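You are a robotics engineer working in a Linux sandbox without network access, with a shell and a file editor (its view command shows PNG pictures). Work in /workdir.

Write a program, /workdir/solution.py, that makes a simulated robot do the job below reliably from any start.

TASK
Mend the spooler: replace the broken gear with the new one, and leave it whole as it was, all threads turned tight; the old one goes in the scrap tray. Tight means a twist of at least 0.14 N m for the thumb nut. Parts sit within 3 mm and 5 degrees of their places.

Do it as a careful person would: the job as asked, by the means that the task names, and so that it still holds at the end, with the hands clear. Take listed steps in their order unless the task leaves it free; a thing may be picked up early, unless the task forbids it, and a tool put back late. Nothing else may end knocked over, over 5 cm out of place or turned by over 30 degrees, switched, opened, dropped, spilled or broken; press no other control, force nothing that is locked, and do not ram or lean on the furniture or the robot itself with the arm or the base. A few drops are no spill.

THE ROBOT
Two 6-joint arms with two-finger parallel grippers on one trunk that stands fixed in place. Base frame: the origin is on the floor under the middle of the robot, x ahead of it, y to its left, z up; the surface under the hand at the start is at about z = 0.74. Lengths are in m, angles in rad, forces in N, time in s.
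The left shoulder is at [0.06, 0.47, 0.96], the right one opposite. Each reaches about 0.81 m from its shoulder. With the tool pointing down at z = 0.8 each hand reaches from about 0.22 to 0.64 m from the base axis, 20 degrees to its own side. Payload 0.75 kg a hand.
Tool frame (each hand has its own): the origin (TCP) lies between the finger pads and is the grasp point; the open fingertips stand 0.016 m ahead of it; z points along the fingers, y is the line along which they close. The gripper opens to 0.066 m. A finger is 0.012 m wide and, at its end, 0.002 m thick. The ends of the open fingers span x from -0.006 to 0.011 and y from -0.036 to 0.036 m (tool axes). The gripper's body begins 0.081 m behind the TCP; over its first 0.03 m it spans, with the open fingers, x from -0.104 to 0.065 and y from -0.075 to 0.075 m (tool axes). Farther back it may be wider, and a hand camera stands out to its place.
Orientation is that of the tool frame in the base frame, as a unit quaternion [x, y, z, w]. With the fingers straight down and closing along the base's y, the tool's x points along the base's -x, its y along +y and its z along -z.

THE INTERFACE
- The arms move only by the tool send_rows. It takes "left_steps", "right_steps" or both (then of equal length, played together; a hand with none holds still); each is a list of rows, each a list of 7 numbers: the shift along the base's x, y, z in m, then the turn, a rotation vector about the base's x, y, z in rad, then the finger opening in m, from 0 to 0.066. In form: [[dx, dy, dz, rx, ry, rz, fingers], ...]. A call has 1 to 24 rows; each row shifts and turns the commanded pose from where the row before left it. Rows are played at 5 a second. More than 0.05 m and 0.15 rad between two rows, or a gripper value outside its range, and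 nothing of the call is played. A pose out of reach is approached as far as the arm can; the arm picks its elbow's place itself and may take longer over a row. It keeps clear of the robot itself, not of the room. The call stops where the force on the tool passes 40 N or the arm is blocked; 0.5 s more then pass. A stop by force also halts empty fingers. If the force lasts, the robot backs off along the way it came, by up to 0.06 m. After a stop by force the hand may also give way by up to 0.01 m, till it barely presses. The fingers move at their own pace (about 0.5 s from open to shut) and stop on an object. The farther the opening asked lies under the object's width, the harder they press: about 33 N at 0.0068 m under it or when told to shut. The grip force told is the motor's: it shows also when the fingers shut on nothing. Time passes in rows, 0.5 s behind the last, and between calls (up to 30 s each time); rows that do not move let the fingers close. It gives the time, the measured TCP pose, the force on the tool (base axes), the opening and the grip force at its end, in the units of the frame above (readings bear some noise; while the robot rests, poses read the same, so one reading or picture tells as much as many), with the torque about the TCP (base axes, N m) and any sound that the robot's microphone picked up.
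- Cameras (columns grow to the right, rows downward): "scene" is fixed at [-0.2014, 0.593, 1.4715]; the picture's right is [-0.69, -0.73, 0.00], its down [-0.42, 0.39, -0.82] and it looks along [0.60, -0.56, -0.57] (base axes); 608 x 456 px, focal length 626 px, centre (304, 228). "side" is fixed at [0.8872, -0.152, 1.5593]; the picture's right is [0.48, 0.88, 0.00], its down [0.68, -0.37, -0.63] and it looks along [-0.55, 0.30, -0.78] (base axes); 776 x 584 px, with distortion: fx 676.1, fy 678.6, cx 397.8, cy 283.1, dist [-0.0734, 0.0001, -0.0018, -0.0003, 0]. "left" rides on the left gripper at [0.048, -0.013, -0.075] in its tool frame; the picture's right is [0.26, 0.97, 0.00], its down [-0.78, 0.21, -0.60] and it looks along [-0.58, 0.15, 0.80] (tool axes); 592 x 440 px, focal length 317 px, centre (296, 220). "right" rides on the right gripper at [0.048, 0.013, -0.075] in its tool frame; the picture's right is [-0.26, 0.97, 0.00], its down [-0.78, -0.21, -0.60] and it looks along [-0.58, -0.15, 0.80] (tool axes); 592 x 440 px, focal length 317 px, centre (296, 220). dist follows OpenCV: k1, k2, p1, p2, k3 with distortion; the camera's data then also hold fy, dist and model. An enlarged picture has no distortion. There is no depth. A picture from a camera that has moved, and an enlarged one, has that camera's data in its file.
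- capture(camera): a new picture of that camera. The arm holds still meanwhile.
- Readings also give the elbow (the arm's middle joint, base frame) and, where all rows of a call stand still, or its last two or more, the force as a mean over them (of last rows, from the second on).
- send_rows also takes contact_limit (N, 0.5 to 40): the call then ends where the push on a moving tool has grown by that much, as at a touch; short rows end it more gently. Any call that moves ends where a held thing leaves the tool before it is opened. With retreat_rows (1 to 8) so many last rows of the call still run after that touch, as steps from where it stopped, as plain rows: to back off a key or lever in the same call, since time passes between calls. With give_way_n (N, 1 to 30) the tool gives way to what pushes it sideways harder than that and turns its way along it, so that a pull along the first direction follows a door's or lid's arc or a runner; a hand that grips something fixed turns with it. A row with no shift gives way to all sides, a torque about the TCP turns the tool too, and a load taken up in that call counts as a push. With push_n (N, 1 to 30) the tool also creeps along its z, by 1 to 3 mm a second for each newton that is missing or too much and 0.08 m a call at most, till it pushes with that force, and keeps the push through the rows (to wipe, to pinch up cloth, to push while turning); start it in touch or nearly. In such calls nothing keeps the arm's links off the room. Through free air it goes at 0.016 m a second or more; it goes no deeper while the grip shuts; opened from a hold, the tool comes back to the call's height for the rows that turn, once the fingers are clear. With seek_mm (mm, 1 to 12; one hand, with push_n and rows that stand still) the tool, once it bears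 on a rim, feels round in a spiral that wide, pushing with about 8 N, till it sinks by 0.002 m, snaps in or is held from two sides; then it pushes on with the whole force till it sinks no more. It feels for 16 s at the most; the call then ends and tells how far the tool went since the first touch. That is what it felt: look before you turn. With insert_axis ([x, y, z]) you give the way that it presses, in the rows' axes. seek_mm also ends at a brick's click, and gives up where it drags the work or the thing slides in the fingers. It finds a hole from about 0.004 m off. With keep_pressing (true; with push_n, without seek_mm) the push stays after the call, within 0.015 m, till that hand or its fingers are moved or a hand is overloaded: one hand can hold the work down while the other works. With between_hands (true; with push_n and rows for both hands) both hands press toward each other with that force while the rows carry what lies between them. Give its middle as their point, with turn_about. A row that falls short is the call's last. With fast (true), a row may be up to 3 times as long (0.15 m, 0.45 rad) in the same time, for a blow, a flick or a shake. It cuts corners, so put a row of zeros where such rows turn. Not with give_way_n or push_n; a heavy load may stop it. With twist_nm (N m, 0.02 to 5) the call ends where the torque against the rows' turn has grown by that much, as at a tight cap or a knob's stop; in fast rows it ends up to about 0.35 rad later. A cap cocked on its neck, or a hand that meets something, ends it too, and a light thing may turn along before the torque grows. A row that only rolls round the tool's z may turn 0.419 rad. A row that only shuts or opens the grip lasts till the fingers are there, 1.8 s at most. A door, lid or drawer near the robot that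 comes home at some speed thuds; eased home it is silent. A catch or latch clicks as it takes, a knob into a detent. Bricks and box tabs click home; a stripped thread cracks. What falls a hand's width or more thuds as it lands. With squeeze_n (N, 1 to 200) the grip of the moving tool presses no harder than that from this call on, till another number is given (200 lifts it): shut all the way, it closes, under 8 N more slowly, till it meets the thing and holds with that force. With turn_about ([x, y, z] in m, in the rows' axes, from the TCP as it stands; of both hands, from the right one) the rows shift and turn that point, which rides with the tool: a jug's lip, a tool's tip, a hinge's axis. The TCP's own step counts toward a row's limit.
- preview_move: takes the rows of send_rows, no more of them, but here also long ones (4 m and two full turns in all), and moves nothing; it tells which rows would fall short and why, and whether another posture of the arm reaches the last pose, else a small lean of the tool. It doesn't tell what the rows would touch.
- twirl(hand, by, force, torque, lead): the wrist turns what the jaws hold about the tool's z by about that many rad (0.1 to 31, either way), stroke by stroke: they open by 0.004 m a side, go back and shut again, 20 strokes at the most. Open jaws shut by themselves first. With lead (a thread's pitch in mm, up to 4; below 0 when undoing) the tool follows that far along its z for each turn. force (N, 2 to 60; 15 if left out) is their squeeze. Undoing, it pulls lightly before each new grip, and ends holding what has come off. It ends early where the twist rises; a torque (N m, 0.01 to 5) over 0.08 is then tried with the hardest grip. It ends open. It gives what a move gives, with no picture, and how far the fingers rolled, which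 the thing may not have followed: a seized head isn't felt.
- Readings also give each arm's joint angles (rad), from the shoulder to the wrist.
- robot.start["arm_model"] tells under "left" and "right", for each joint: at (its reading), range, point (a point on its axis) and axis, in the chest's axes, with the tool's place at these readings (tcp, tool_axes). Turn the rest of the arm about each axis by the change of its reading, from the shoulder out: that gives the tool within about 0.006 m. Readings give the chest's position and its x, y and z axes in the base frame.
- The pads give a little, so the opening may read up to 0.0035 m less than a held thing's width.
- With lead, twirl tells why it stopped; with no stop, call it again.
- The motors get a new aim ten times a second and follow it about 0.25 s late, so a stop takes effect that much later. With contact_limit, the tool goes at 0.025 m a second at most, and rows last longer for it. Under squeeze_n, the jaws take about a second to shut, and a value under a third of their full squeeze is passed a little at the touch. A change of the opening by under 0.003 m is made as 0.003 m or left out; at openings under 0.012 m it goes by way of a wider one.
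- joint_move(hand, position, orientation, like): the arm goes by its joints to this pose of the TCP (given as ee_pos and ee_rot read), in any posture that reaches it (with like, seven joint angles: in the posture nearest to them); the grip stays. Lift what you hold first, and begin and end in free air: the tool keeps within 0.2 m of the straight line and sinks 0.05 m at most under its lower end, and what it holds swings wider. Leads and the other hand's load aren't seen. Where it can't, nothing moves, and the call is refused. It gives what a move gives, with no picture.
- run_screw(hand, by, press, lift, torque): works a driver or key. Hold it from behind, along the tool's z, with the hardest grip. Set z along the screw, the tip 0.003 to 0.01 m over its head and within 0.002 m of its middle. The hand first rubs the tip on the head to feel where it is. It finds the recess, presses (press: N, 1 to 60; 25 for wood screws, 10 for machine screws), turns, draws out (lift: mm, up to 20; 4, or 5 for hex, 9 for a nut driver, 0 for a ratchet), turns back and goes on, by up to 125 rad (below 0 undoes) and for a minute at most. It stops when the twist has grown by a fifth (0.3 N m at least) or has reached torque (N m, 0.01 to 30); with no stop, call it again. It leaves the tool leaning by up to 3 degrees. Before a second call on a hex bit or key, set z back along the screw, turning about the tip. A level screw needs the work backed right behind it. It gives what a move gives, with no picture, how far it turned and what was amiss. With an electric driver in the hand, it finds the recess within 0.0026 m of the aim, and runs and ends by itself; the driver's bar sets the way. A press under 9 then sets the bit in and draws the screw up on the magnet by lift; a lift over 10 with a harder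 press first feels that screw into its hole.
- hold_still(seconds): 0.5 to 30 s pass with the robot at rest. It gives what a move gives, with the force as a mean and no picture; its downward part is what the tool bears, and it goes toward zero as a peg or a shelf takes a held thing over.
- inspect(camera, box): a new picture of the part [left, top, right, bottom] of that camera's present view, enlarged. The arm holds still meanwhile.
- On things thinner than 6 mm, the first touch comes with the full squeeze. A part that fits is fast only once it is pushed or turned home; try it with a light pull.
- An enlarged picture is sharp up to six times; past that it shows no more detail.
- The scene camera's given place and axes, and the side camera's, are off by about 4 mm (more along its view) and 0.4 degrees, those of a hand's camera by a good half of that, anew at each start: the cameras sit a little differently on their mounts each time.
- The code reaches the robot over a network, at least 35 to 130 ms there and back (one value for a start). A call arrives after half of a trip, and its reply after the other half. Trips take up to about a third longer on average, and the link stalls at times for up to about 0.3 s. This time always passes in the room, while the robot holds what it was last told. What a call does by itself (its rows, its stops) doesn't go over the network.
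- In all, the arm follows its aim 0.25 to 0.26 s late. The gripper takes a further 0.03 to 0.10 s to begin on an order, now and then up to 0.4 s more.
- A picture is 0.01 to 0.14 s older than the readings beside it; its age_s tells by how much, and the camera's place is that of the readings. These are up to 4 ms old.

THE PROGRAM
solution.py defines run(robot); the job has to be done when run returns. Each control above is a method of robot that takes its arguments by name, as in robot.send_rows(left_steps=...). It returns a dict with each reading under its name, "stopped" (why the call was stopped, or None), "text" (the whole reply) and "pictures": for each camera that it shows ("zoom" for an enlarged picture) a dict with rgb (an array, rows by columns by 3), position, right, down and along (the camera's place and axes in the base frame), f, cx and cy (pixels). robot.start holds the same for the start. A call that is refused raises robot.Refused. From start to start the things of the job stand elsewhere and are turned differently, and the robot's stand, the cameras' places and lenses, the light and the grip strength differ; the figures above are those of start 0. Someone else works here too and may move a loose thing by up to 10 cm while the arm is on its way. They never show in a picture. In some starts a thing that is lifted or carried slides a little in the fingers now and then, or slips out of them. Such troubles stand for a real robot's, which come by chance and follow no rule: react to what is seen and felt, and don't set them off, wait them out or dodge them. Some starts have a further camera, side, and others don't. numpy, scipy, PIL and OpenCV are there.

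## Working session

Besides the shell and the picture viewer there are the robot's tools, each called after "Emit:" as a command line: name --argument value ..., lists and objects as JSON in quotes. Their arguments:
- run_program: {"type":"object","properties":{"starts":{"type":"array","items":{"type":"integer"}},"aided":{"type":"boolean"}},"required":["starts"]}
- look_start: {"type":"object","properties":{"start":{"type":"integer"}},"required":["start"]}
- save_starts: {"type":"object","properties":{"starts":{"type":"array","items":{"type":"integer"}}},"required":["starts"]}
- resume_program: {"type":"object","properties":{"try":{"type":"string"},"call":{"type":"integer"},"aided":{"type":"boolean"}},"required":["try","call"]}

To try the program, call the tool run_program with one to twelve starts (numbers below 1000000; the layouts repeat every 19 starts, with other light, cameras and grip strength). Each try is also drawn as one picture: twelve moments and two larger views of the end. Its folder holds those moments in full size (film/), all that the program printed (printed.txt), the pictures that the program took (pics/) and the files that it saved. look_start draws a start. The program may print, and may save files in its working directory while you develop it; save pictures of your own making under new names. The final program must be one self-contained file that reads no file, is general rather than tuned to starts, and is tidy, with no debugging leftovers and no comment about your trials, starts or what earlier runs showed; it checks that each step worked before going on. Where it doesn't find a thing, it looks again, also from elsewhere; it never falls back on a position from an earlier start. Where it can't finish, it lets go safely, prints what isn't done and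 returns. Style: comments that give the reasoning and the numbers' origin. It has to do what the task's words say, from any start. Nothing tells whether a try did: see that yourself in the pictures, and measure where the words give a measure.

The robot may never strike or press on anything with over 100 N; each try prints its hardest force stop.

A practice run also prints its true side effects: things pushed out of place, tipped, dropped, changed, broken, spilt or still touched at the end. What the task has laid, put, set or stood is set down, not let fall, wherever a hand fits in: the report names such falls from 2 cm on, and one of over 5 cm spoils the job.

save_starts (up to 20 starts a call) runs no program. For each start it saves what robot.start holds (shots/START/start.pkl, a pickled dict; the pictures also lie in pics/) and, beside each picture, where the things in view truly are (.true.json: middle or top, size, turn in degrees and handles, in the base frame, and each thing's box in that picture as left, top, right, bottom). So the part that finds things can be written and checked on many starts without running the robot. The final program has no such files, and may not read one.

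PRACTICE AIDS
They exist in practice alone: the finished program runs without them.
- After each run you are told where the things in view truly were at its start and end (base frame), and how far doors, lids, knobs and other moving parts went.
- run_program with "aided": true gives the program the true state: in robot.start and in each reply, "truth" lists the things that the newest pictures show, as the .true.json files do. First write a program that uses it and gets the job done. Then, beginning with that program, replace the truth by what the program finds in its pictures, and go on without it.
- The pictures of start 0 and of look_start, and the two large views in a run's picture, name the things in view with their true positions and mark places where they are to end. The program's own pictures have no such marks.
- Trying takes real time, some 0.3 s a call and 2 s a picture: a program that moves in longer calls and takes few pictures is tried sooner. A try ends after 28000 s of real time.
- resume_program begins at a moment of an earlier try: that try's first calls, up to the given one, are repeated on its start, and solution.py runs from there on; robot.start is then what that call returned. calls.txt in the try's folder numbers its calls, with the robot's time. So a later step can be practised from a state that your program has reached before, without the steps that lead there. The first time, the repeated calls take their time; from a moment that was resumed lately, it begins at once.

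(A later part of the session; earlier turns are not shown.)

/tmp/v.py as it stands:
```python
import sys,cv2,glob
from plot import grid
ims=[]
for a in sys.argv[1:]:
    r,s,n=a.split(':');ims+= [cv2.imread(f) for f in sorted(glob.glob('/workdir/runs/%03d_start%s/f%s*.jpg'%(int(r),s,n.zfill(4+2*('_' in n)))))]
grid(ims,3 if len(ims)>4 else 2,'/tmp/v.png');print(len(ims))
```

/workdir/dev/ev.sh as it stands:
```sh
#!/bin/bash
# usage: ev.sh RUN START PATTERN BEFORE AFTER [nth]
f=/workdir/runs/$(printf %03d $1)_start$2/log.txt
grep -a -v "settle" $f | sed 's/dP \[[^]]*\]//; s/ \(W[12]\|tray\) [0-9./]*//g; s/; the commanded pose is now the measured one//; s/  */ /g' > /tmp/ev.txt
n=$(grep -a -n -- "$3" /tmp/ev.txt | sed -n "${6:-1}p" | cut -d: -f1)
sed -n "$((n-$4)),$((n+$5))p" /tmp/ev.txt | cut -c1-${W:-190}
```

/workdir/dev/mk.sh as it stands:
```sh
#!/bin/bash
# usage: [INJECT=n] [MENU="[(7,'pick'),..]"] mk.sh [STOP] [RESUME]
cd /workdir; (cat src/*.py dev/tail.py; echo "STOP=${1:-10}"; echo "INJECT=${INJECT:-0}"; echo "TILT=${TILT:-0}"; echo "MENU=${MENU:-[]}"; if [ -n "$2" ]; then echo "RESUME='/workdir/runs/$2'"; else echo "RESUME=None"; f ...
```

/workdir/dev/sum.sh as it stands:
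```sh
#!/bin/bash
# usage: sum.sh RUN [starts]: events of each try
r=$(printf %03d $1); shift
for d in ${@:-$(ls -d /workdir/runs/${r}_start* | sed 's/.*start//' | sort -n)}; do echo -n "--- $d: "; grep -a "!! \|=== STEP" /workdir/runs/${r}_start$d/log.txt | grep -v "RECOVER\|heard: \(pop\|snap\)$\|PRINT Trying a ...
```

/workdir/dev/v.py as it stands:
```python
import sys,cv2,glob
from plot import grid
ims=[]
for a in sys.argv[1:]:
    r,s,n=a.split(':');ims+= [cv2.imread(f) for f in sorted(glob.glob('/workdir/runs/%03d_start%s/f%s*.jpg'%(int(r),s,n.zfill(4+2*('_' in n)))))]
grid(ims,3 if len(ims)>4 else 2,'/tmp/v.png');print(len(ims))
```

```bash
cd /workdir && cp -r src old/src_ctx13 && INJECT=1 MENU="[(7,'insert'),(7,'insert'),(8,'insert'),(6,'insert'),(3,'pick'),(2,'pick'),(1,'pick')]" dev/mk.sh 10 && tail -5 solution.py
```

```text
STOP=10
INJECT=1
TILT=0
MENU=[(7,'insert'),(7,'insert'),(8,'insert'),(6,'insert'),(3,'pick'),(2,'pick'),(1,'pick')]
RESUME=None
```

Emit:
run_program --starts '[106,107,108,109,110,111,112,113,114,115,116,117]' --aided true

```text
start 106: the program ran to its end; ended at 1121 s after 982 calls; force stops 0; side effects: none; picture: runs/064_start106/film.png
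truly, at the start (base frame, m): crank gear middle [0.37, 0.122, 0.773], turned -90.0 degrees; spindle gear middle [0.37, 0.026, 0.773], turned -90.0 degrees; new gear middle [0.303, -0.101, 0.746], turned -148.0 degrees; gear cover middle [0.37, 0.082, 0.773], turned -90.0 degrees; thumb nut middle [0.37, 0.064, 0.782], turned -90.0 degrees; spooler crank middle [0.37, 0.145, 0.805], turned -90.0 degrees; winding cone middle [0.37, 0.026, 0.826], turned -90.0 degrees; broken gear middle [0.37, 0.064, 0.762], turned -82.0 degrees; scrap tray top [0.416, 0.377, 0.744], turned -101.0 degrees; leaflet middle [0.576, 0.069, 0.873], turned -96.0 degrees; scrap tray middle [0.416, 0.377, 0.755], turned -101.0 degrees
truly, at the end (base frame, m): crank gear middle [0.37, 0.122, 0.773], turned -90.0 degrees; spindle gear middle [0.37, 0.026, 0.773], turned -89.0 degrees; new gear middle [0.37, 0.064, 0.762], turned -147.0 degrees; gear cover middle [0.37, 0.082, 0.773], turned -90.0 degrees; thumb nut middle [0.37, 0.064, 0.782], turned -84.0 degrees; spooler crank middle [0.37, 0.145, 0.805], turned -90.0 degrees; winding cone middle [0.37, 0.026, 0.826], turned -91.0 degrees; broken gear middle [0.418, 0.376, 0.75], turned -3.0 degrees; scrap tray top [0.416, 0.377, 0.744], turned -101.0 degrees; scrap tray middle [0.416, 0.377, 0.755], turned -101.0 degrees
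Trying again: the thumb nut slipped out
The thumb nut is tight: it took a twist of 0.28 N m.
DONE
calls 982 sim 1121 real 955 cpu 121

start 107: the program ran to its end; ended at 1241 s after 1020 calls; force stops 0; side effects: none; picture: runs/064_start107/film.png
truly, at the start (base frame, m): crank gear middle [0.37, -0.028, 0.773], turned -90.0 degrees; spindle gear middle [0.37, -0.124, 0.773], turned -90.0 degrees; new gear middle [0.22, -0.327, 0.746], turned 75.0 degrees; gear cover middle [0.37, -0.068, 0.773], turned -90.0 degrees; thumb nut middle [0.37, -0.086, 0.782], turned -90.0 degrees; spooler crank middle [0.37, -0.005, 0.805], turned -90.0 degrees; winding cone middle [0.37, -0.124, 0.826], turned -90.0 degrees; broken gear middle [0.37, -0.086, 0.762], turned -82.0 degrees; scrap tray top [0.389, 0.226, 0.744], turned -74.0 degrees; scrap tray middle [0.389, 0.226, 0.755], turned -74.0 degrees; leaflet middle [0.554, -0.12, 0.873], turned -92.0 degrees
truly, at the end (base frame, m): crank gear middle [0.37, -0.028, 0.773], turned -90.0 degrees; spindle gear middle [0.37, -0.124, 0.773], turned -93.0 degrees; new gear middle [0.37, -0.086, 0.762], turned -16.0 degrees; gear cover middle [0.37, -0.068, 0.773], turned -90.0 degrees; thumb nut middle [0.37, -0.086, 0.782], turned 19.0 degrees; spooler crank middle [0.37, -0.005, 0.805], turned -90.0 degrees; winding cone middle [0.37, -0.124, 0.826], turned -90.0 degrees; broken gear middle [0.391, 0.226, 0.75], turned 174.0 degrees; scrap tray top [0.389, 0.226, 0.744], turned -74.0 degrees; scrap tray middle [0.389, 0.226, 0.755], turned -74.0 degrees
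The thumb nut is tight: it took a twist of 0.25 N m.
Trying again: the crank slipped out
Trying again: the left arm stopped: stopped in row 11 (left hand): the force on the tool changed by as much as was asked; the commanded pose now lies on the row's line, as far along as the tool got
DONE
calls 1020 sim 1241 real 1028 cpu 147

start 108: the program ran to its end; ended at 963 s after 925 calls; force stops 0; side effects: none; picture: runs/064_start108/film.png
truly, at the start (base frame, m): crank gear middle [0.47, 0.122, 0.773], turned -90.0 degrees; spindle gear middle [0.47, 0.026, 0.773], turned -90.0 degrees; new gear middle [0.552, 0.023, 0.746], turned 58.0 degrees; gear cover middle [0.47, 0.082, 0.773], turned -90.0 degrees; thumb nut middle [0.47, 0.064, 0.782], turned -90.0 degrees; spooler crank middle [0.47, 0.145, 0.805], turned -90.0 degrees; winding cone middle [0.47, 0.026, 0.826], turned -90.0 degrees; broken gear middle [0.47, 0.064, 0.762], turned -82.0 degrees; scrap tray top [0.374, 0.324, 0.744], turned -65.0 degrees; scrap tray middle [0.374, 0.324, 0.755], turned -65.0 degrees; leaflet middle [0.719, 0.024, 0.873], turned -88.0 degrees
truly, at the end (base frame, m): crank gear middle [0.47, 0.122, 0.773], turned -88.0 degrees; spindle gear middle [0.47, 0.026, 0.773], turned -90.0 degrees; new gear middle [0.47, 0.064, 0.762], turned -16.0 degrees; gear cover middle [0.47, 0.082, 0.773], turned -90.0 degrees; thumb nut middle [0.47, 0.064, 0.782], turned -42.0 degrees; spooler crank middle [0.47, 0.145, 0.805], turned -90.0 degrees; winding cone middle [0.47, 0.026, 0.826], turned -90.0 degrees; broken gear middle [0.376, 0.323, 0.75], turned 2.0 degrees; scrap tray top [0.374, 0.324, 0.744], turned -65.0 degrees; scrap tray middle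 [0.374, 0.324, 0.755], turned -65.0 degrees
The thumb nut is tight: it took a twist of 0.30 N m.
DONE
calls 925 sim 963 real 825 cpu 91

start 109: the program ran to its end; ended at 1060 s after 948 calls; force stops 0; side effects: none; picture: runs/064_start109/film.png
truly, at the start (base frame, m): crank gear middle [0.47, 0.122, 0.773], turned -90.0 degrees; spindle gear middle [0.47, 0.026, 0.773], turned -90.0 degrees; new gear middle [0.351, 0.066, 0.746], turned 50.0 degrees; gear cover middle [0.47, 0.082, 0.773], turned -90.0 degrees; thumb nut middle [0.47, 0.064, 0.782], turned -90.0 degrees; spooler crank middle [0.47, 0.145, 0.805], turned -90.0 degrees; winding cone middle [0.47, 0.026, 0.826], turned -90.0 degrees; broken gear middle [0.47, 0.064, 0.762], turned -82.0 degrees; scrap tray top [0.362, 0.265, 0.744], turned -83.0 degrees; leaflet middle [0.657, 0.011, 0.873], turned -91.0 degrees; scrap tray middle [0.362, 0.265, 0.755], turned -83.0 degrees
truly, at the end (base frame, m): crank gear middle [0.47, 0.122, 0.773], turned -90.0 degrees; spindle gear middle [0.47, 0.026, 0.773], turned -90.0 degrees; new gear middle [0.47, 0.064, 0.762], turned 16.0 degrees; gear cover middle [0.47, 0.082, 0.773], turned -90.0 degrees; thumb nut middle [0.47, 0.064, 0.782], turned 31.0 degrees; spooler crank middle [0.47, 0.145, 0.805], turned -90.0 degrees; winding cone middle [0.47, 0.026, 0.826], turned -90.0 degrees; broken gear middle [0.364, 0.263, 0.75], turned -14.0 degrees; scrap tray top [0.362, 0.265, 0.744], turned -83.0 degrees; scrap tray middle [0.362, 0.265, 0.755], turned -83.0 degrees
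Trying again: the cover slipped out
Trying again: the fingers missed the cover
The thumb nut is tight: it took a twist of 0.26 N m.
DONE
calls 948 sim 1060 real 892 cpu 113

start 110: the program ran to its end; ended at 1215 s after 1107 calls; force stops 0; side effects: none; picture: runs/064_start110/film.png
truly, at the start (base frame, m): crank gear middle [0.47, 0.172, 0.773], turned -90.0 degrees; spindle gear middle [0.47, 0.076, 0.773], turned -90.0 degrees; new gear middle [0.304, -0.025, 0.746], turned -24.0 degrees; gear cover middle [0.47, 0.132, 0.773], turned -90.0 degrees; thumb nut middle [0.47, 0.114, 0.782], turned -90.0 degrees; spooler crank middle [0.47, 0.195, 0.805], turned -90.0 degrees; winding cone middle [0.47, 0.076, 0.826], turned -90.0 degrees; broken gear middle [0.47, 0.114, 0.762], turned -82.0 degrees; scrap tray top [0.417, 0.425, 0.744], turned -102.0 degrees; scrap tray middle [0.417, 0.425, 0.755], turned -102.0 degrees; leaflet middle [0.671, 0.249, 0.873], turned -93.0 degrees
truly, at the end (base frame, m): crank gear middle [0.47, 0.172, 0.773], turned -90.0 degrees; spindle gear middle [0.47, 0.076, 0.773], turned -92.0 degrees; new gear middle [0.47, 0.114, 0.762], turned -32.0 degrees; gear cover middle [0.469, 0.132, 0.773], turned -90.0 degrees; thumb nut middle [0.47, 0.114, 0.782], turned -39.0 degrees; spooler crank middle [0.47, 0.195, 0.805], turned -90.0 degrees; winding cone middle [0.47, 0.076, 0.826], turned -90.0 degrees; broken gear middle [0.418, 0.424, 0.75], turned -64.0 degrees; scrap tray top [0.417, 0.425, 0.744], turned -102.0 degrees; scrap tray middle [0.417, 0.425, 0.755], turned -102.0 degrees
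Trying again: the left arm stopped: stopped in row 3 (left hand): the held thing left the tool; the commanded pose is now the measured one
Trying again: the fingers did not come to rest at the thumb nut
The thumb nut is tight: it took a twist of 0.28 N m.
Trying again: the crank slipped out
DONE
calls 1107 sim 1215 real 960 cpu 123

start 111: the program ran to its end; ended at 1249 s after 1041 calls; force stops 0; side effects: none; picture: runs/064_start111/film.png
truly, at the start (base frame, m): crank gear middle [0.37, 0.072, 0.773], turned -90.0 degrees; spindle gear middle [0.37, -0.024, 0.773], turned -90.0 degrees; new gear middle [0.393, 0.178, 0.746], turned 102.0 degrees; gear cover middle [0.37, 0.032, 0.773], turned -90.0 degrees; thumb nut middle [0.37, 0.014, 0.782], turned -90.0 degrees; spooler crank middle [0.37, 0.095, 0.805], turned -90.0 degrees; winding cone middle [0.37, -0.024, 0.826], turned -90.0 degrees; broken gear middle [0.37, 0.014, 0.762], turned -82.0 degrees; scrap tray top [0.232, 0.193, 0.744], turned -109.0 degrees; scrap tray middle [0.232, 0.193, 0.755], turned -109.0 degrees; leaflet middle [0.603, 0.028, 0.873], turned -87.0 degrees
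truly, at the end (base frame, m): crank gear middle [0.37, 0.072, 0.773], turned -90.0 degrees; spindle gear middle [0.37, -0.024, 0.773], turned -90.0 degrees; new gear middle [0.37, 0.014, 0.762], turned 115.0 degrees; gear cover middle [0.37, 0.032, 0.773], turned -90.0 degrees; thumb nut middle [0.37, 0.014, 0.782], turned 152.0 degrees; spooler crank middle [0.37, 0.095, 0.805], turned -90.0 degrees; winding cone middle [0.37, -0.024, 0.826], turned -90.0 degrees; broken gear middle [0.232, 0.191, 0.75], turned -161.0 degrees; scrap tray top [0.232, 0.193, 0.744], turned -109.0 degrees; scrap tray middle [0.232, 0.193, 0.755], turned -109.0 degrees
Trying again: the thumb nut slipped out
Trying again: the thumb nut is not where it was
Trying again: the fingers did not come to rest at the thumb nut
The thumb nut is tight: it took a twist of 0.26 N m.
DONE
calls 1041 sim 1248 real 975 cpu 124

start 112: the program ran to its end; ended at 1124 s after 958 calls; force stops 0; side effects: none; picture: runs/064_start112/film.png
truly, at the start (base frame, m): crank gear middle [0.37, 0.172, 0.773], turned -90.0 degrees; spindle gear middle [0.37, 0.076, 0.773], turned -90.0 degrees; new gear middle [0.305, 0.01, 0.746], turned -148.0 degrees; gear cover middle [0.37, 0.132, 0.773], turned -90.0 degrees; thumb nut middle [0.37, 0.114, 0.782], turned -90.0 degrees; spooler crank middle [0.37, 0.195, 0.805], turned -90.0 degrees; winding cone middle [0.37, 0.076, 0.826], turned -90.0 degrees; broken gear middle [0.37, 0.114, 0.762], turned -82.0 degrees; scrap tray top [0.304, 0.416, 0.744], turned -93.0 degrees; scrap tray middle [0.304, 0.416, 0.755], turned -93.0 degrees; leaflet middle [0.56, 0.179, 0.873], turned -102.0 degrees
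truly, at the end (base frame, m): crank gear middle [0.37, 0.172, 0.773], turned -90.0 degrees; spindle gear middle [0.37, 0.076, 0.773], turned -90.0 degrees; new gear middle [0.37, 0.114, 0.762], turned -114.0 degrees; gear cover middle [0.37, 0.132, 0.773], turned -90.0 degrees; thumb nut middle [0.37, 0.114, 0.782], turned -58.0 degrees; spooler crank middle [0.37, 0.195, 0.805], turned -91.0 degrees; winding cone middle [0.37, 0.076, 0.826], turned -89.0 degrees; broken gear middle [0.305, 0.415, 0.75], turned 5.0 degrees; scrap tray top [0.305, 0.415, 0.744], turned -93.0 degrees; scrap tray middle [0.305, 0.415, 0.755], turned -93.0 degrees
Trying again: the fingers did not come to rest at the thumb nut
The thumb nut is tight: it took a twist of 0.29 N m.
Trying again: the crank slipped out
DONE
calls 958 sim 1124 real 897 cpu 107

start 113: the program ran to its end; ended at 1353 s after 1154 calls; force stops 0; side effects: none; picture: runs/064_start113/film.png
truly, at the start (base frame, m): crank gear middle [0.47, 0.122, 0.773], turned -90.0 degrees; spindle gear middle [0.47, 0.026, 0.773], turned -90.0 degrees; new gear middle [0.524, -0.13, 0.746], turned -133.0 degrees; gear cover middle [0.47, 0.082, 0.773], turned -90.0 degrees; thumb nut middle [0.47, 0.064, 0.782], turned -90.0 degrees; spooler crank middle [0.47, 0.145, 0.805], turned -90.0 degrees; winding cone middle [0.47, 0.026, 0.826], turned -90.0 degrees; broken gear middle [0.47, 0.064, 0.762], turned -82.0 degrees; scrap tray top [0.505, 0.278, 0.744], turned -110.0 degrees; scrap tray middle [0.505, 0.278, 0.755], turned -110.0 degrees; leaflet middle [0.707, 0.095, 0.873], turned -91.0 degrees
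truly, at the end (base frame, m): crank gear middle [0.47, 0.122, 0.773], turned -89.0 degrees; spindle gear middle [0.47, 0.026, 0.773], turned -89.0 degrees; new gear middle [0.47, 0.064, 0.762], turned -65.0 degrees; gear cover middle [0.47, 0.082, 0.773], turned -90.0 degrees; thumb nut middle [0.47, 0.064, 0.782], turned -163.0 degrees; spooler crank middle [0.47, 0.145, 0.805], turned -90.0 degrees; winding cone middle [0.47, 0.026, 0.826], turned -89.0 degrees; broken gear middle [0.507, 0.276, 0.75], turned -12.0 degrees; scrap tray top [0.506, 0.278, 0.744], turned -110.0 degrees; scrap tray middle [0.506, 0.278, 0.755], turned -110.0 degrees
Trying again: something lies where the cone was to go
Trying again: something lies where the cone was to go
Trying again: something lies where the cone was to go
Trying again: something lies where the cone was to go
Trying again: something lies where the cone was to go
Trying again: something lies where the cone was to go
Trying again: something lies where the cone was to go
Trying again: the fingers did not come to rest at the thumb nut
Trying again: the fingers did not come to rest at the thumb nut
Trying again: the right arm stopped: stopped in row 3 (right hand): the held thing left the tool; the commanded pose is now the measured one
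Trying again: the cover slipped out
The thumb nut is tight: it took a twist of 0.27 N m.
DONE
calls 1154 sim 1353 real 993 cpu 101

start 114: the program ran to its end; ended at 1290 s after 1066 calls; force stops 0; side effects: none; picture: runs/064_start114/film.png
truly, at the start (base frame, m): crank gear middle [0.42, 0.122, 0.773], turned -90.0 degrees; spindle gear middle [0.42, 0.026, 0.773], turned -90.0 degrees; new gear middle [0.271, 0.041, 0.746], turned -126.0 degrees; gear cover middle [0.42, 0.082, 0.773], turned -90.0 degrees; thumb nut middle [0.42, 0.064, 0.782], turned -90.0 degrees; spooler crank middle [0.42, 0.145, 0.805], turned -90.0 degrees; winding cone middle [0.42, 0.026, 0.826], turned -90.0 degrees; broken gear middle [0.42, 0.064, 0.762], turned -82.0 degrees; scrap tray top [0.524, 0.312, 0.744], turned -99.0 degrees; leaflet middle [0.599, -0.033, 0.873], turned -81.0 degrees; scrap tray middle [0.524, 0.312, 0.755], turned -99.0 degrees
truly, at the end (base frame, m): crank gear middle [0.42, 0.122, 0.773], turned -92.0 degrees; spindle gear middle [0.42, 0.026, 0.773], turned -91.0 degrees; new gear middle [0.42, 0.064, 0.762], turned -131.0 degrees; gear cover middle [0.42, 0.082, 0.773], turned -90.0 degrees; thumb nut middle [0.42, 0.064, 0.782], turned 92.0 degrees; spooler crank middle [0.42, 0.145, 0.805], turned -90.0 degrees; winding cone middle [0.42, 0.026, 0.826], turned -90.0 degrees; broken gear middle [0.525, 0.312, 0.75], turned -1.0 degrees; scrap tray top [0.524, 0.312, 0.744], turned -99.0 degrees; scrap tray middle [0.524, 0.312, 0.755], turned -99.0 degrees
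Trying again: the crank slipped out
Trying again: the left arm stopped: stopped in row 5 (left hand): the held thing left the tool; the commanded pose is now the measured one
Trying again: the thumb nut is not where it was
The thumb nut is tight: it took a twist of 0.26 N m.
Trying again: the left arm stopped: stopped in row 1 (left hand): the held thing left the tool; the commanded pose is now the measured one
DONE
calls 1066 sim 1290 real 1036 cpu 166

start 115: the program ran to its end; ended at 1065 s after 966 calls; force stops 0; side effects: none; picture: runs/064_start115/film.png
truly, at the start (base frame, m): crank gear middle [0.47, 0.122, 0.773], turned -90.0 degrees; spindle gear middle [0.47, 0.026, 0.773], turned -90.0 degrees; new gear middle [0.314, -0.072, 0.746], turned -19.0 degrees; gear cover middle [0.47, 0.082, 0.773], turned -90.0 degrees; thumb nut middle [0.47, 0.064, 0.782], turned -90.0 degrees; spooler crank middle [0.47, 0.145, 0.805], turned -90.0 degrees; winding cone middle [0.47, 0.026, 0.826], turned -90.0 degrees; broken gear middle [0.47, 0.064, 0.762], turned -82.0 degrees; scrap tray top [0.338, 0.305, 0.744], turned -51.0 degrees; leaflet middle [0.64, 0.083, 0.873], turned -84.0 degrees; scrap tray middle [0.338, 0.305, 0.755], turned -51.0 degrees
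truly, at the end (base frame, m): crank gear middle [0.47, 0.122, 0.773], turned -90.0 degrees; spindle gear middle [0.47, 0.026, 0.773], turned -90.0 degrees; new gear middle [0.47, 0.064, 0.762], turned -49.0 degrees; gear cover middle [0.47, 0.083, 0.773], turned -90.0 degrees; thumb nut middle [0.47, 0.064, 0.782], turned -76.0 degrees; spooler crank middle [0.525, 0.16, 0.757], turned -60.0 degrees; winding cone middle [0.517, 0.384, 0.788], turned -91.0 degrees; broken gear middle [0.339, 0.305, 0.75], turned 18.0 degrees; scrap tray top [0.338, 0.304, 0.744], turned -51.0 degrees; scrap tray middle [0.338, 0.304, 0.755], turned -51.0 degrees
Trying again: the fingers did not come to rest at the thumb nut
The thumb nut is tight: it took a twist of 0.29 N m.
Trying again: the crank slipped out
FAILED Unfinished('no grip reaches the crank')
calls 966 sim 1065 real 860 cpu 109

start 116: the program ran to its end; ended at 1098 s after 1020 calls; force stops 0; side effects: none; picture: runs/064_start116/film.png
truly, at the start (base frame, m): crank gear middle [0.42, 0.022, 0.773], turned -90.0 degrees; spindle gear middle [0.42, -0.074, 0.773], turned -90.0 degrees; new gear middle [0.339, 0.035, 0.746], turned 98.0 degrees; gear cover middle [0.42, -0.018, 0.773], turned -90.0 degrees; thumb nut middle [0.42, -0.036, 0.782], turned -90.0 degrees; spooler crank middle [0.42, 0.045, 0.805], turned -90.0 degrees; winding cone middle [0.42, -0.074, 0.826], turned -90.0 degrees; broken gear middle [0.42, -0.036, 0.762], turned -82.0 degrees; scrap tray top [0.282, 0.221, 0.744], turned -103.0 degrees; scrap tray middle [0.282, 0.221, 0.755], turned -103.0 degrees; leaflet middle [0.633, 0.076, 0.873], turned -86.0 degrees
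truly, at the end (base frame, m): crank gear middle [0.42, 0.022, 0.773], turned -90.0 degrees; spindle gear middle [0.42, -0.074, 0.773], turned -90.0 degrees; new gear middle [0.42, -0.036, 0.762], turned 164.0 degrees; gear cover middle [0.42, -0.018, 0.773], turned -90.0 degrees; thumb nut middle [0.42, -0.036, 0.782], turned -48.0 degrees; spooler crank middle [0.42, 0.045, 0.805], turned -90.0 degrees; winding cone middle [0.42, -0.074, 0.826], turned -90.0 degrees; broken gear middle [0.282, 0.22, 0.75], turned 175.0 degrees; scrap tray top [0.282, 0.221, 0.744], turned -103.0 degrees; scrap tray middle [0.282, 0.221, 0.755], turned -103.0 degrees
Trying again: the cover slipped out
Trying again: the fingers did not come to rest at the cover
The thumb nut is tight: it took a twist of 0.30 N m.
DONE
calls 1020 sim 1098 real 896 cpu 107

start 117: the program ran to its end; ended at 1344 s after 1097 calls; force stops 0; side effects: none; picture: runs/064_start117/film.png
truly, at the start (base frame, m): crank gear middle [0.52, -0.028, 0.773], turned -90.0 degrees; spindle gear middle [0.52, -0.124, 0.773], turned -90.0 degrees; new gear middle [0.393, -0.105, 0.746], turned 82.0 degrees; gear cover middle [0.52, -0.068, 0.773], turned -90.0 degrees; thumb nut middle [0.52, -0.086, 0.782], turned -90.0 degrees; spooler crank middle [0.52, -0.005, 0.805], turned -90.0 degrees; winding cone middle [0.52, -0.124, 0.826], turned -90.0 degrees; broken gear middle [0.52, -0.086, 0.762], turned -82.0 degrees; scrap tray top [0.398, 0.185, 0.744], turned -80.0 degrees; scrap tray middle [0.398, 0.185, 0.755], turned -80.0 degrees; leaflet middle [0.74, 0.027, 0.873], turned -85.0 degrees
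truly, at the end (base frame, m): crank gear middle [0.52, -0.028, 0.773], turned -91.0 degrees; spindle gear middle [0.52, -0.124, 0.773], turned -91.0 degrees; new gear middle [0.52, -0.086, 0.762], turned 82.0 degrees; gear cover middle [0.52, -0.068, 0.773], turned -90.0 degrees; thumb nut middle [0.52, -0.086, 0.782], turned -75.0 degrees; spooler crank middle [0.52, -0.005, 0.805], turned -91.0 degrees; winding cone middle [0.52, -0.124, 0.826], turned -90.0 degrees; broken gear middle [0.4, 0.184, 0.75], turned 3.0 degrees; scrap tray top [0.398, 0.185, 0.744], turned -80.0 degrees; scrap tray middle [0.398, 0.185, 0.755], turned -80.0 degrees
Trying again: the fingers did not come to rest at the thumb nut
Trying again: the broken gear is not where it was
Trying again: the cover slipped out
Trying again: the right arm stopped: stopped in row 5 (right hand): the held thing left the tool; the commanded pose is now the measured one
The thumb nut is tight: it took a twist of 0.28 N m.
Trying again: the crank is not where it was
DONE
calls 1097 sim 1344 real 1049 cpu 142
```

```bash
cd /workdir; W=220 dev/ev.sh 64 113 "=== STEP 0" 0 48
```

```text
[53] === STEP 0 taking off the cone t 86.8
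[55] travel r [ 300 -120 1070] hd 0 lean 10 calls 2 miss [-1. -3.5 -6.7 -0.6 0.3 -0.1]
[56] look r plate OK 0.2s plate 0.53/292 old 0.35/32 cover 0.54/69 nut 0.74/46 crank 0.56/110 cone 0.80/76
[58] travel r [ 300 -100 1070] hd 0 lean 15 calls 2 miss [-1.6 0.6 -0. 0.2 -0.2 -0.1]
[59] look r plate OK 0.1s plate 0.47/76 cone 0.88/34
[60] travel r [ 320 -320 1070] hd 0 lean 15 calls 1 miss [ 3.5 4.2 -2.7 -0.2 1. -0.1]
[61] look r plate NOT SEEN 0.0s 
[63] travel r [ 340 -300 1070] hd 0 lean 10 calls 2 miss [ 0.5 -2.5 2.8 0.3 -0.2 0.1]
[64] look r plate OK 0.1s plate 0.44/83
[66] travel r [ 260 -470 1019] hd 0 lean 0 calls 2 miss [-0.2 -0.3 0.1 0.1 -0.9 -0.4]
[68] travel l [ 300 120 1069] hd 0 lean 10 calls 4 miss [ 1.6 2.4 -0.5 -0.6 -0.2 0.4]
[69] look l plate OK 0.1s plate 0.62/289 old 0.32/30 cover 0.62/58 nut 0.63/43 crank 0.74/115 cone 0.90/95
[70] travel l [ 300 100 1069] hd 0 lean 15 calls 1 miss [-2.3 1.3 1.4 -0.2 0.2 -0.2]
[71] look l plate OK 0.1s plate 0.62/258 old 0.34/28 cover 0.64/48 nut 0.64/43 crank 0.73/115 cone 0.88/122
[72] travel l [ 320 320 1069] hd 0 lean 15 calls 1 miss [ 5.6 2.2 -2.9 0.5 0.3 -0.3]
[73] look l plate NOT SEEN 0.2s plate 0.31/19
[75] travel l [ 340 300 1069] hd 0 lean 10 calls 2 miss [-1. 0.9 2.9 -0.4 -0.5 -0.2]
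[76] look l plate OK 0.1s plate 0.55/246 old 0.30/38 cover 0.57/60 nut 0.65/53 crank 0.75/142 cone 0.89/84
[76] leaflet (array([720.5, 112. , 739. ]), np.float64(-90.0)) [0.707, 0.095, 0.873] y-91.0 t0
[78] travel l [457 303 917] hd -23 lean 10 calls 2 miss [-1.9 0.4 -0.2 0.1 -0. -0.1]
[79] look l plate OK 0.3s plate 0.37/98 old 0.25/8 cover 0.50/44 crank 0.68/168
[80] travel l [464 249 917] hd 37 lean 10 calls 1 miss [ 0.2 -1.2 3.3 0.1 -0.1 0.4]
[81] look l plate NOT SEEN 0.0s 
[81] judged 338 0.48 [507 282 755] tilt 0 L TRUE [0.505, 0.278, 0.755] y-110.0 t0
[81] judged 484 0.57 [508 282 755] tilt 0 L | 483 0.57 [508 282 755] tilt 0 L TRUE [0.505, 0.278, 0.755] y-110.0 t0
[81] found('[508 282 755] tilt 0', True) [0.505, 0.278, 0.755] y-110.0 t0 3s
[83] travel l [ 260 470 1019] hd 0 lean 0 calls 2 miss [ 1.7 0.9 -4.9 -0.2 0.9 -0. ]
[85] travel r [ 498 -151 864] hd 36 lean 10 calls 4 miss [-0.5 -0.2 3. 0.3 -0.1 -0. ]
[86] look r plate NOT SEEN 0.2s plate 0.23/73
[88] travel r [ 534 -167 864] hd 96 lean 10 calls 2 miss [-1.1 0.9 -3.2 -0.2 0.2 0.2]
[89] look r plate NOT SEEN 0.4s plate 0.25/116 cover 0.53/39 crank 0.45/33 cone 0.49/97
[89] judged new 1 318 0.62 [ 530 -127 745] tilt 0 L TRUE [0.524, -0.13, 0.746] y-133.0 t0
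[89] judged new 2 501 0.70 [ 530 -126 745] tilt 0 L | 500 0.70 [ 530 -126 745] tilt 0 L TRUE [0.524, -0.13, 0.746] y-133.0 t0
[89] found new ('[ 530 -126 745] tilt 0', True) [0.524, -0.13, 0.746] y-133.0 t0 2s
[89] plan cone left [475 29 867] hd -45 lean 12 s0.573 c1000 -> [357 367 829] hd -45 lean 12 s0.285 c113 0.3s
[91] travel r [ 260 -470 1019] hd 0 lean 0 calls 2 miss [ -3.7 1.5 -11.5 -0.2 0.8 -0.1]
[93] travel l [465 39 935] hd -45 lean 12 calls 4 miss [-1.5 -2.1 3.9 -0.5 -0.4 0. ]
[94] look l cone OK 0.1s plate 0.61/116 new 0.69/27 old 0.14/6 nut 0.67/48 cone 0.86/186 | d [-0. -0. -0. -0. -0.4 -0.1]
[99] look l cone OK 0.1s plate 0.55/130 new 0.71/41 old 0.09/4 nut 0.71/50 cone 0.81/218 | d [-0. -0. -0. 0. -0.4 -0.1]
[104] advance left -0.4 xy [0.1 0.2] z/F 16.6/-1 13.5/1 6.6/1 7.3/-0 4.7/1 -0.4/2
[107] grip w 29.0 force 32.8 {}
[108] !! heard: pop
[109] look l cone OK 0.9s plate 0.62/136 old 0.09/5 nut 0.68/60 cone 0.72/251 | d [-2.1 -0.4 -0.1 0.3 -1.7 -0.4] inhand [1.5 0.1 9. ]
[109] plan cone left [357 367 827] hd -45 lean 10 s0.289 c113 0.0s
[112] travel l [357 367 847] hd -45 lean 10 calls 3 miss [-1.8 0.8 -1. 0.1 0.1 -0.2]
[113] look l cone OK 1.1s plate 0.51/22 cone 0.38/110 | d [ 7.7 -4.4 0.4 2.2 6.2 -3.5] inhand [ 1.2 -0.2 11.6]
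[120] advance left 22.3 xy [-2.3 -1.2] z/F 23.1/8 22.9/-1 22.6/10 22.3/16
[120] !! PRINT Trying again: something lies where the cone was to go
[120] !! RECOVER
```

```bash
cd /workdir && W=220 dev/ev.sh 64 115 "INJECT" 0 30 | grep -v travel; W=900 dev/sum.sh 64 107 110 114 117
```

```text
[939] !! INJECT drop crank 0
[941] !! PRINT Trying again: the crank slipped out
[941] !! RECOVER
[948] look l plate OK 0.2s plate 0.57/374 new 0.45/92 cover 0.58/90 nut 0.70/41 cone 0.71/64
[951] look l plate OK 0.2s plate 0.63/215 new 0.49/135 cover 0.63/120 nut 0.37/39
[954] look l plate OK 0.1s plate 0.45/242 new 0.39/71 cover 0.63/133 nut 0.77/57
[957] look l plate OK 0.2s plate 0.54/254 new 0.32/57 cover 0.55/111 nut 0.69/40 cone 0.85/63
[959] look l plate OK 0.1s plate 0.77/114 cone 0.63/89
[959] judged crank 22 21 0.40 [317 253 777] tilt 155 F | 18 0.29 [527 157 759] tilt 111 F | 7 0.26 [527 166 759] tilt 18 L TRUE [0.525, 0.16, 0.757] y-60.0 t131
[962] look l plate OK 0.4s plate 0.40/173 new 0.43/164 cover 0.55/158 nut 0.67/99
[964] look l plate NOT SEEN 0.2s plate 0.30/78 cover 0.59/78
[964] judged crank 19 13 0.38 [542 145 753] tilt 84 F | 5 0.29 [520 161 765] tilt 90 F | 3 0.27 [500 173 779] tilt 90 F TRUE [0.525, 0.16, 0.757] y-60.0 t131
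[964] judged crank 22 171 0.67 [525 160 754] tilt 131 F | 10 0.27 [523 166 759] tilt 18 L | 9 0.27 [519 166 764] tilt 18 F TRUE [0.525, 0.16, 0.757] y-60.0 t131
[964] !! found crank ('[525 160 754] tilt 131', False) [0.525, 0.16, 0.757] y-60.0 t131 25s
[964] plan crank NONE 0.0s
[964] plan crank NONE 0.0s
[964] plan crank NONE 0.0s
[964] plan crank NONE 0.0s
[964] plan crank NONE 0.0s
[964] !! push crank None 6s
[964] Traceback (most recent call last):
 File "solution.py", line 2335, in run
 b.persist(steps[k][1],True)
 ~~~~~~~~~^^^^^^^^^^^^^^^^^^
--- 107: [52] S0;[121] S1;[157] S2;[327] S3;[357] S4;[410] S5;[473] S6;[514] S7;[552] nut on stud: height 5.8 [-0.  -0.1];[739] The thumb nut is tight: it took a twist of 0.25 N m.;[739] S8;[759] INJECT drop crank 0;[761] the crank slipped out;[778] found crank ('[379  57 757] tilt 90', False) [0.374, 0.059, 0.76] y-19.0 t90 19s;[778] push crank ('left', '[335  51 759] hd 10 lean 25', '[384  59 759] hd 10 lean 25', array([49.2,  8.7,  0. ])) 20s;[793] TRUTH moved spooler crank [0.374, 0.059, 0.76] -> [0.37, 0.067, 0.761] yaw 15.0 tilt 84;[793] (left hand): the force on the tool changed by as much as was asked;[795] TRUTH moved spooler crank [0.369, 0.068, 0.761] -> [0.373, 0.072, 0.75] yaw 13.0 tilt 90;[808] found crank ('[378  71 747] tilt 90', True) [0.373, 0.072, 0.75] y13.0 t90 18s;[967] S9;[1020] DONE;[1020] calls 1020 sim 1241 real 1028 cpu 147;

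--- 110: [55] S0;[123] S1;[154] S2;[334] S3;[372] S4;[387] found tray ('[413 429 754] tilt 0', True) [0.417, 0.425, 0.755] y-102.0 t0 2s;[463] S5;[487] (left hand): the held thing left the tool;[504] found new ('[306 -21 745] tilt 0', True) [0.305, -0.023, 0.746] y-20.0 t0 5s;[562] S6;[650] S7;[690] nut on stud: height 5.6 [0.2 0.2];[822] the fingers did not come to rest at the thumb nut;[843] nut on stud: height 0.9 [ 0. -0.];[904] The thumb nut is tight: it took a twist of 0.28 N m.;[904] S8;[926] INJECT drop crank 0;[928] the crank slipped out;[945] found crank ('[347 111 749] tilt 90', True) [0.347, 0.108, 0.75] y15.0 t90 17s;[1057] S9;[1107] DONE;[1107] calls 1107 sim 1215 real 960 cpu 123;

--- 114: [66] S0;[141] S1;[162] INJECT drop crank 0;[164] the crank slipped out;[181] found crank ('[350 222 747] tilt 90', True) [0.353, 0.223, 0.75] y171.0 t90 18s;[181] S2;[334] (left hand): the held thing left the tool;[352] found nut ('[318 135 744] tilt 180', True) [0.321, 0.136, 0.746] y-41.0 t180 9s;[352] S3;[384] S4;[422] S5;[475] S6;[519] S7;[594] the thumb nut is not where it was;[613] found nut ('[297 145 745] tilt 0', True) [0.299, 0.147, 0.746] y-23.0 t0 8s;[652] nut on stud: height 5.4 [0.1 0.5];[857] The thumb nut is tight: it took a twist of 0.26 N m.;[857] S8;[915] (left hand): the held thing left the tool;[934] found crank ('[319 251 748] tilt 90', True) [0.323, 0.253, 0.75] y110.0 t90 16s;[1015] S9;[1066] DONE;[1066] calls 1066 sim 1290 real 1036 cpu 166;

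--- 117: [54] S0;[128] S1;[171] S2;[311] the fingers did not come to rest at the thumb nut;[374] S3;[406] S4;[449] TRUTH moved broken gear [0.356, 0.037, 0.746] -> [0.419, 0.049, 0.746] yaw -69.0 tilt 0;[451] the broken gear is not where it was;[467] found old ('[420  44 743] tilt 0', True) [0.419, 0.049, 0.746] y-69.0 t0 7s;[504] S5;[565] S6;[588] INJECT drop cover 0;[590] the cover slipped out;[607] found cover ('[444 -80 739] tilt 0', True) [0.444, -0.074, 0.743] y-94.0 t0 13s;[665] (right hand): the held thing left the tool;[685] found cover ('[ 360 -334  740] tilt 0', True) [0.364, -0.329, 0.743] y-89.0 t0 9s;[734] S7;[777] nut on stud: height 5.7 [-0.4 -0.1];[968] The thumb nut is tight: it took a twist of 0.28 N m.;[968] S8;[972] the crank is not where it was;[988] found crank ('[ 550 -338  758] tilt 18', True) [0.555, -0.331, 0.762] y-88.0 t19 13s;[1044] S9;[1097] DONE;[1097] calls 1097 s
```

```bash
cd /workdir && W=200 dev/ev.sh 64 113 "something lies" 0 62 | grep -v "RECOVER\|PRINT"; dev/py dev/v.py 64:113:113 64:113:73 64:113:75 64:113:109
```

```text
[123] plan cone left [323 240 829] hd -48 lean 17 s0.300 c74 0.0s
[125] travel l [323 240 849] hd -48 lean 17 calls 2 miss [-1.6 0.1 -0.2 0.2 0.1 -0.3]
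[126] look l cone OK 1.4s plate 0.40/43 old 0.31/21 cover 0.50/72 nut 0.60/38 crank 0.72/141 cone 0.24/62 | d [10.2 1.8 0.4 -0.5 7.6 3.4] inhand [ 1.5 -0.5 15.7]
[133] advance left 19.3 xy [-0.1 2.1] z/F 19.5/1 19.5/-2 19.3/9
[136] plan cone left [321 66 833] hd -45 lean 24 s0.409 c70 0.0s
[138] travel l [321 66 853] hd -45 lean 24 calls 2 miss [-1.6 -0. -0.6 -0.2 -0.2 -0.1]
[139] look l cone NOT SEEN 1.2s plate 0.63/247 new 0.49/108 old 0.36/28 cover 0.62/126 crank 0.83/152 cone 0.21/52 | d [ 2.7 -0.3 -1.2 0.1 2.8 0.1] inhand [ 1.5 -0.5 15.7]
[149] advance left 18.6 xy [1.5 2.5] z/F 18.5/6 18.4/11 18.6/11 18.7/10 18.6/15
[152] plan cone left [292 147 833] hd -90 lean 24 s0.336 c61 0.0s
[154] travel l [292 147 853] hd -90 lean 24 calls 2 miss [ 0.3 1.4 0.7 -0.2 -0.4 0. ]
[155] look l cone OK 1.1s plate 0.61/247 old 0.37/55 cover 0.68/84 nut 0.73/70 cone 0.36/90 | d [ 2.9 -2.6 0.7 0.7 2. -2.7] inhand [ 2.2 -0.2 17.6]
[164] advance left 16.9 xy [-1.3 2.1] z/F 17.1/5 17.0/13 16.9/15
[167] plan cone left [576 434 836] hd -48 lean 26 s0.453 c132 0.0s
[170] travel l [576 434 856] hd -48 lean 26 calls 3 miss [ 0.2 1.5 -0.2 0. -0.1 0.2]
[171] look l cone OK 0.4s cone 0.38/98 | d [ 2.6 -1.9 -5.4 0.5 3.8 -1.8] inhand [ 0.5 -0. 14.8]
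[180] advance left 19.9 xy [-0.6 -2.7] z/F 20.3/5 20.2/7 19.9/10 19.9/13
[183] plan cone left [287 -13 831] hd -50 lean 30 s0.450 c37 0.0s
[186] travel l [287 -13 851] hd -50 lean 30 calls 3 miss [ 0.4 -0.3 0.6 -0.1 -0.2 -0.2]
[187] look l cone OK 1.0s plate 0.67/418 new 0.47/38 old 0.39/56 cover 0.61/94 nut 0.74/76 cone 0.35/90 | d [-4.2 0.7 3.3 -0.2 -4. 0.7] inhand [ 1. 0. 15.5]
[196] advance left 18.9 xy [0.1 0.8] z/F 19.1/6 19.1/8 18.9/11 18.9/14
[199] plan cone left [294 436 832] hd -139 lean 26 s0.296 c79 0.0s
[202] travel l [294 436 852] hd -139 lean 26 calls 3 miss [ 2.4 0.7 1.3 0. -0.6 0.1]
[203] look l cone OK 0.4s cone 0.35/89 | d [-4.2 0.9 3. -0.2 -3.8 1. ] inhand [ 1.4 0.1 16.3]
[209] advance left 17.4 xy [-4.3 -1.1] z/F 17.7/8 17.5/19 17.4/26
[212] plan cone left [401 449 834] hd -48 lean 22 s0.288 c1000 0.0s
[214] travel l [401 449 854] hd -48 lean 22 calls 2 miss [-1.1 1. -2. 0.1 0.1 0. ]
[215] look l cone OK 1.1s cone 0.47/120 | d [-8.4 3.9 12.8 -1. -8. 4.4] inhand [ 3. 0.7 25.4]
[222] advance left 7.7 xy [-3. 2.1] z/F 12.6/0 10.5/-0 9.0/1 8.0/5 7.8/7 7.7/14
[226] look l cone OK 0.3s cone 0.74/133 | d [ 0.9 -0.4 -0. -0.1 -0.2 -0. ]
[226] === STEP 1 taking off the crank t 314.4
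[226] plan crank left [474 128 800] hd 80 lean 6 s0.551 c16 -> [301 304 764] hd -9 lean 12 s0.335 c71 0.2s
[229] travel l [473 121 870] hd 80 lean 6 calls 3 miss [ 1.9 -1.3 3.6 -0.4 -0.4 -0.1]
[230] look l crank OK 0.1s plate 0.65/210 cover 0.80/139 crank 0.70/235 cone 0.31/46 | d [ 0. -0. 0. -0.2 -0.1 -0. ]
[234] look l crank OK 0.2s plate 0.72/276 old 0.15/5 cover 0.78/184 crank 0.63/264 cone 0.27/30 | d [ 0. -0.1 0.2 -0.1 -0. 0.1]
[243] advance left 0.2 xy [-0. 0.1] z/F 17.3/-1 17.6/-0 14.8/-0 13.4/1 11.7/1 9.6/0 7.7/1 4.8/3 0.6/1 0.2/-1
[246] grip w 20.9 force 32.6 {}
[247] !! heard: pop
[248] look l crank OK 1.0s plate 0.81/308 old 0.06/3 cover 0.73/155 cone 0.20/20 crank 0.50/219 | d [ 0.6 0.1 -0.2 -0.2 0.3 -0.1] inhand [1. 0.1 9.9]
[248] plan crank left [300 304 763] hd -9 lean 12 s0.332 c75 0.0s
[251] travel l [300 304 783] hd -9 lean 12 calls 3 miss [-0.3 0.3 1.2 0.2 0.2 0. ]
[252] look l crank OK 0.5s crank 0.66/292 | d [-0.2 0.1 0.2 -0.5 -0.2 -0.4] inhand [ 0.8 -0. 10. ]
[259] advance left 5.1 xy [0.1 0.5] z/F 12.3/1 10.4/0 7.0/1 5.8/2 5.4/6 5.1/13
[263] look l crank OK 0.4s crank 0.43/162 | d [ 0.8 -1.4 0.1 1.1 -0.5 -0.6]
[263] === STEP 2 taking off the thumb nut t 357.4
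[263] plan nut left [474 68 795] hd -60 lean 0 s0.581 c14 -> [484 416 759] hd -60 lean 0 s0.434 c11 0.1s
[266] travel l [474 68 865] hd 168 lean 0 calls 3 miss [-0.9 -2.2 7.7 -0.5 -0.6 -0.3]
[267] look l nut OK 0.2s plate 0.56/340 old 0.25/65 cover 0.55/153 nut 0.59/85 | d [-0. 0. 0.1 -0.1 0.1 -0. ]
[270] look l nut OK 0.3s plate 0.69/430 old 0.17/64 cover 0.53/118 nut 0.61/330 | d [-0. 0.1 0.2 -0.1 0.2 -0. ]
[274] advance left 0.2 xy [ 0.1 -0.5] z/F 16.1/2 9.8/1 7.0/1 3.6/2 0.2/1
3
```

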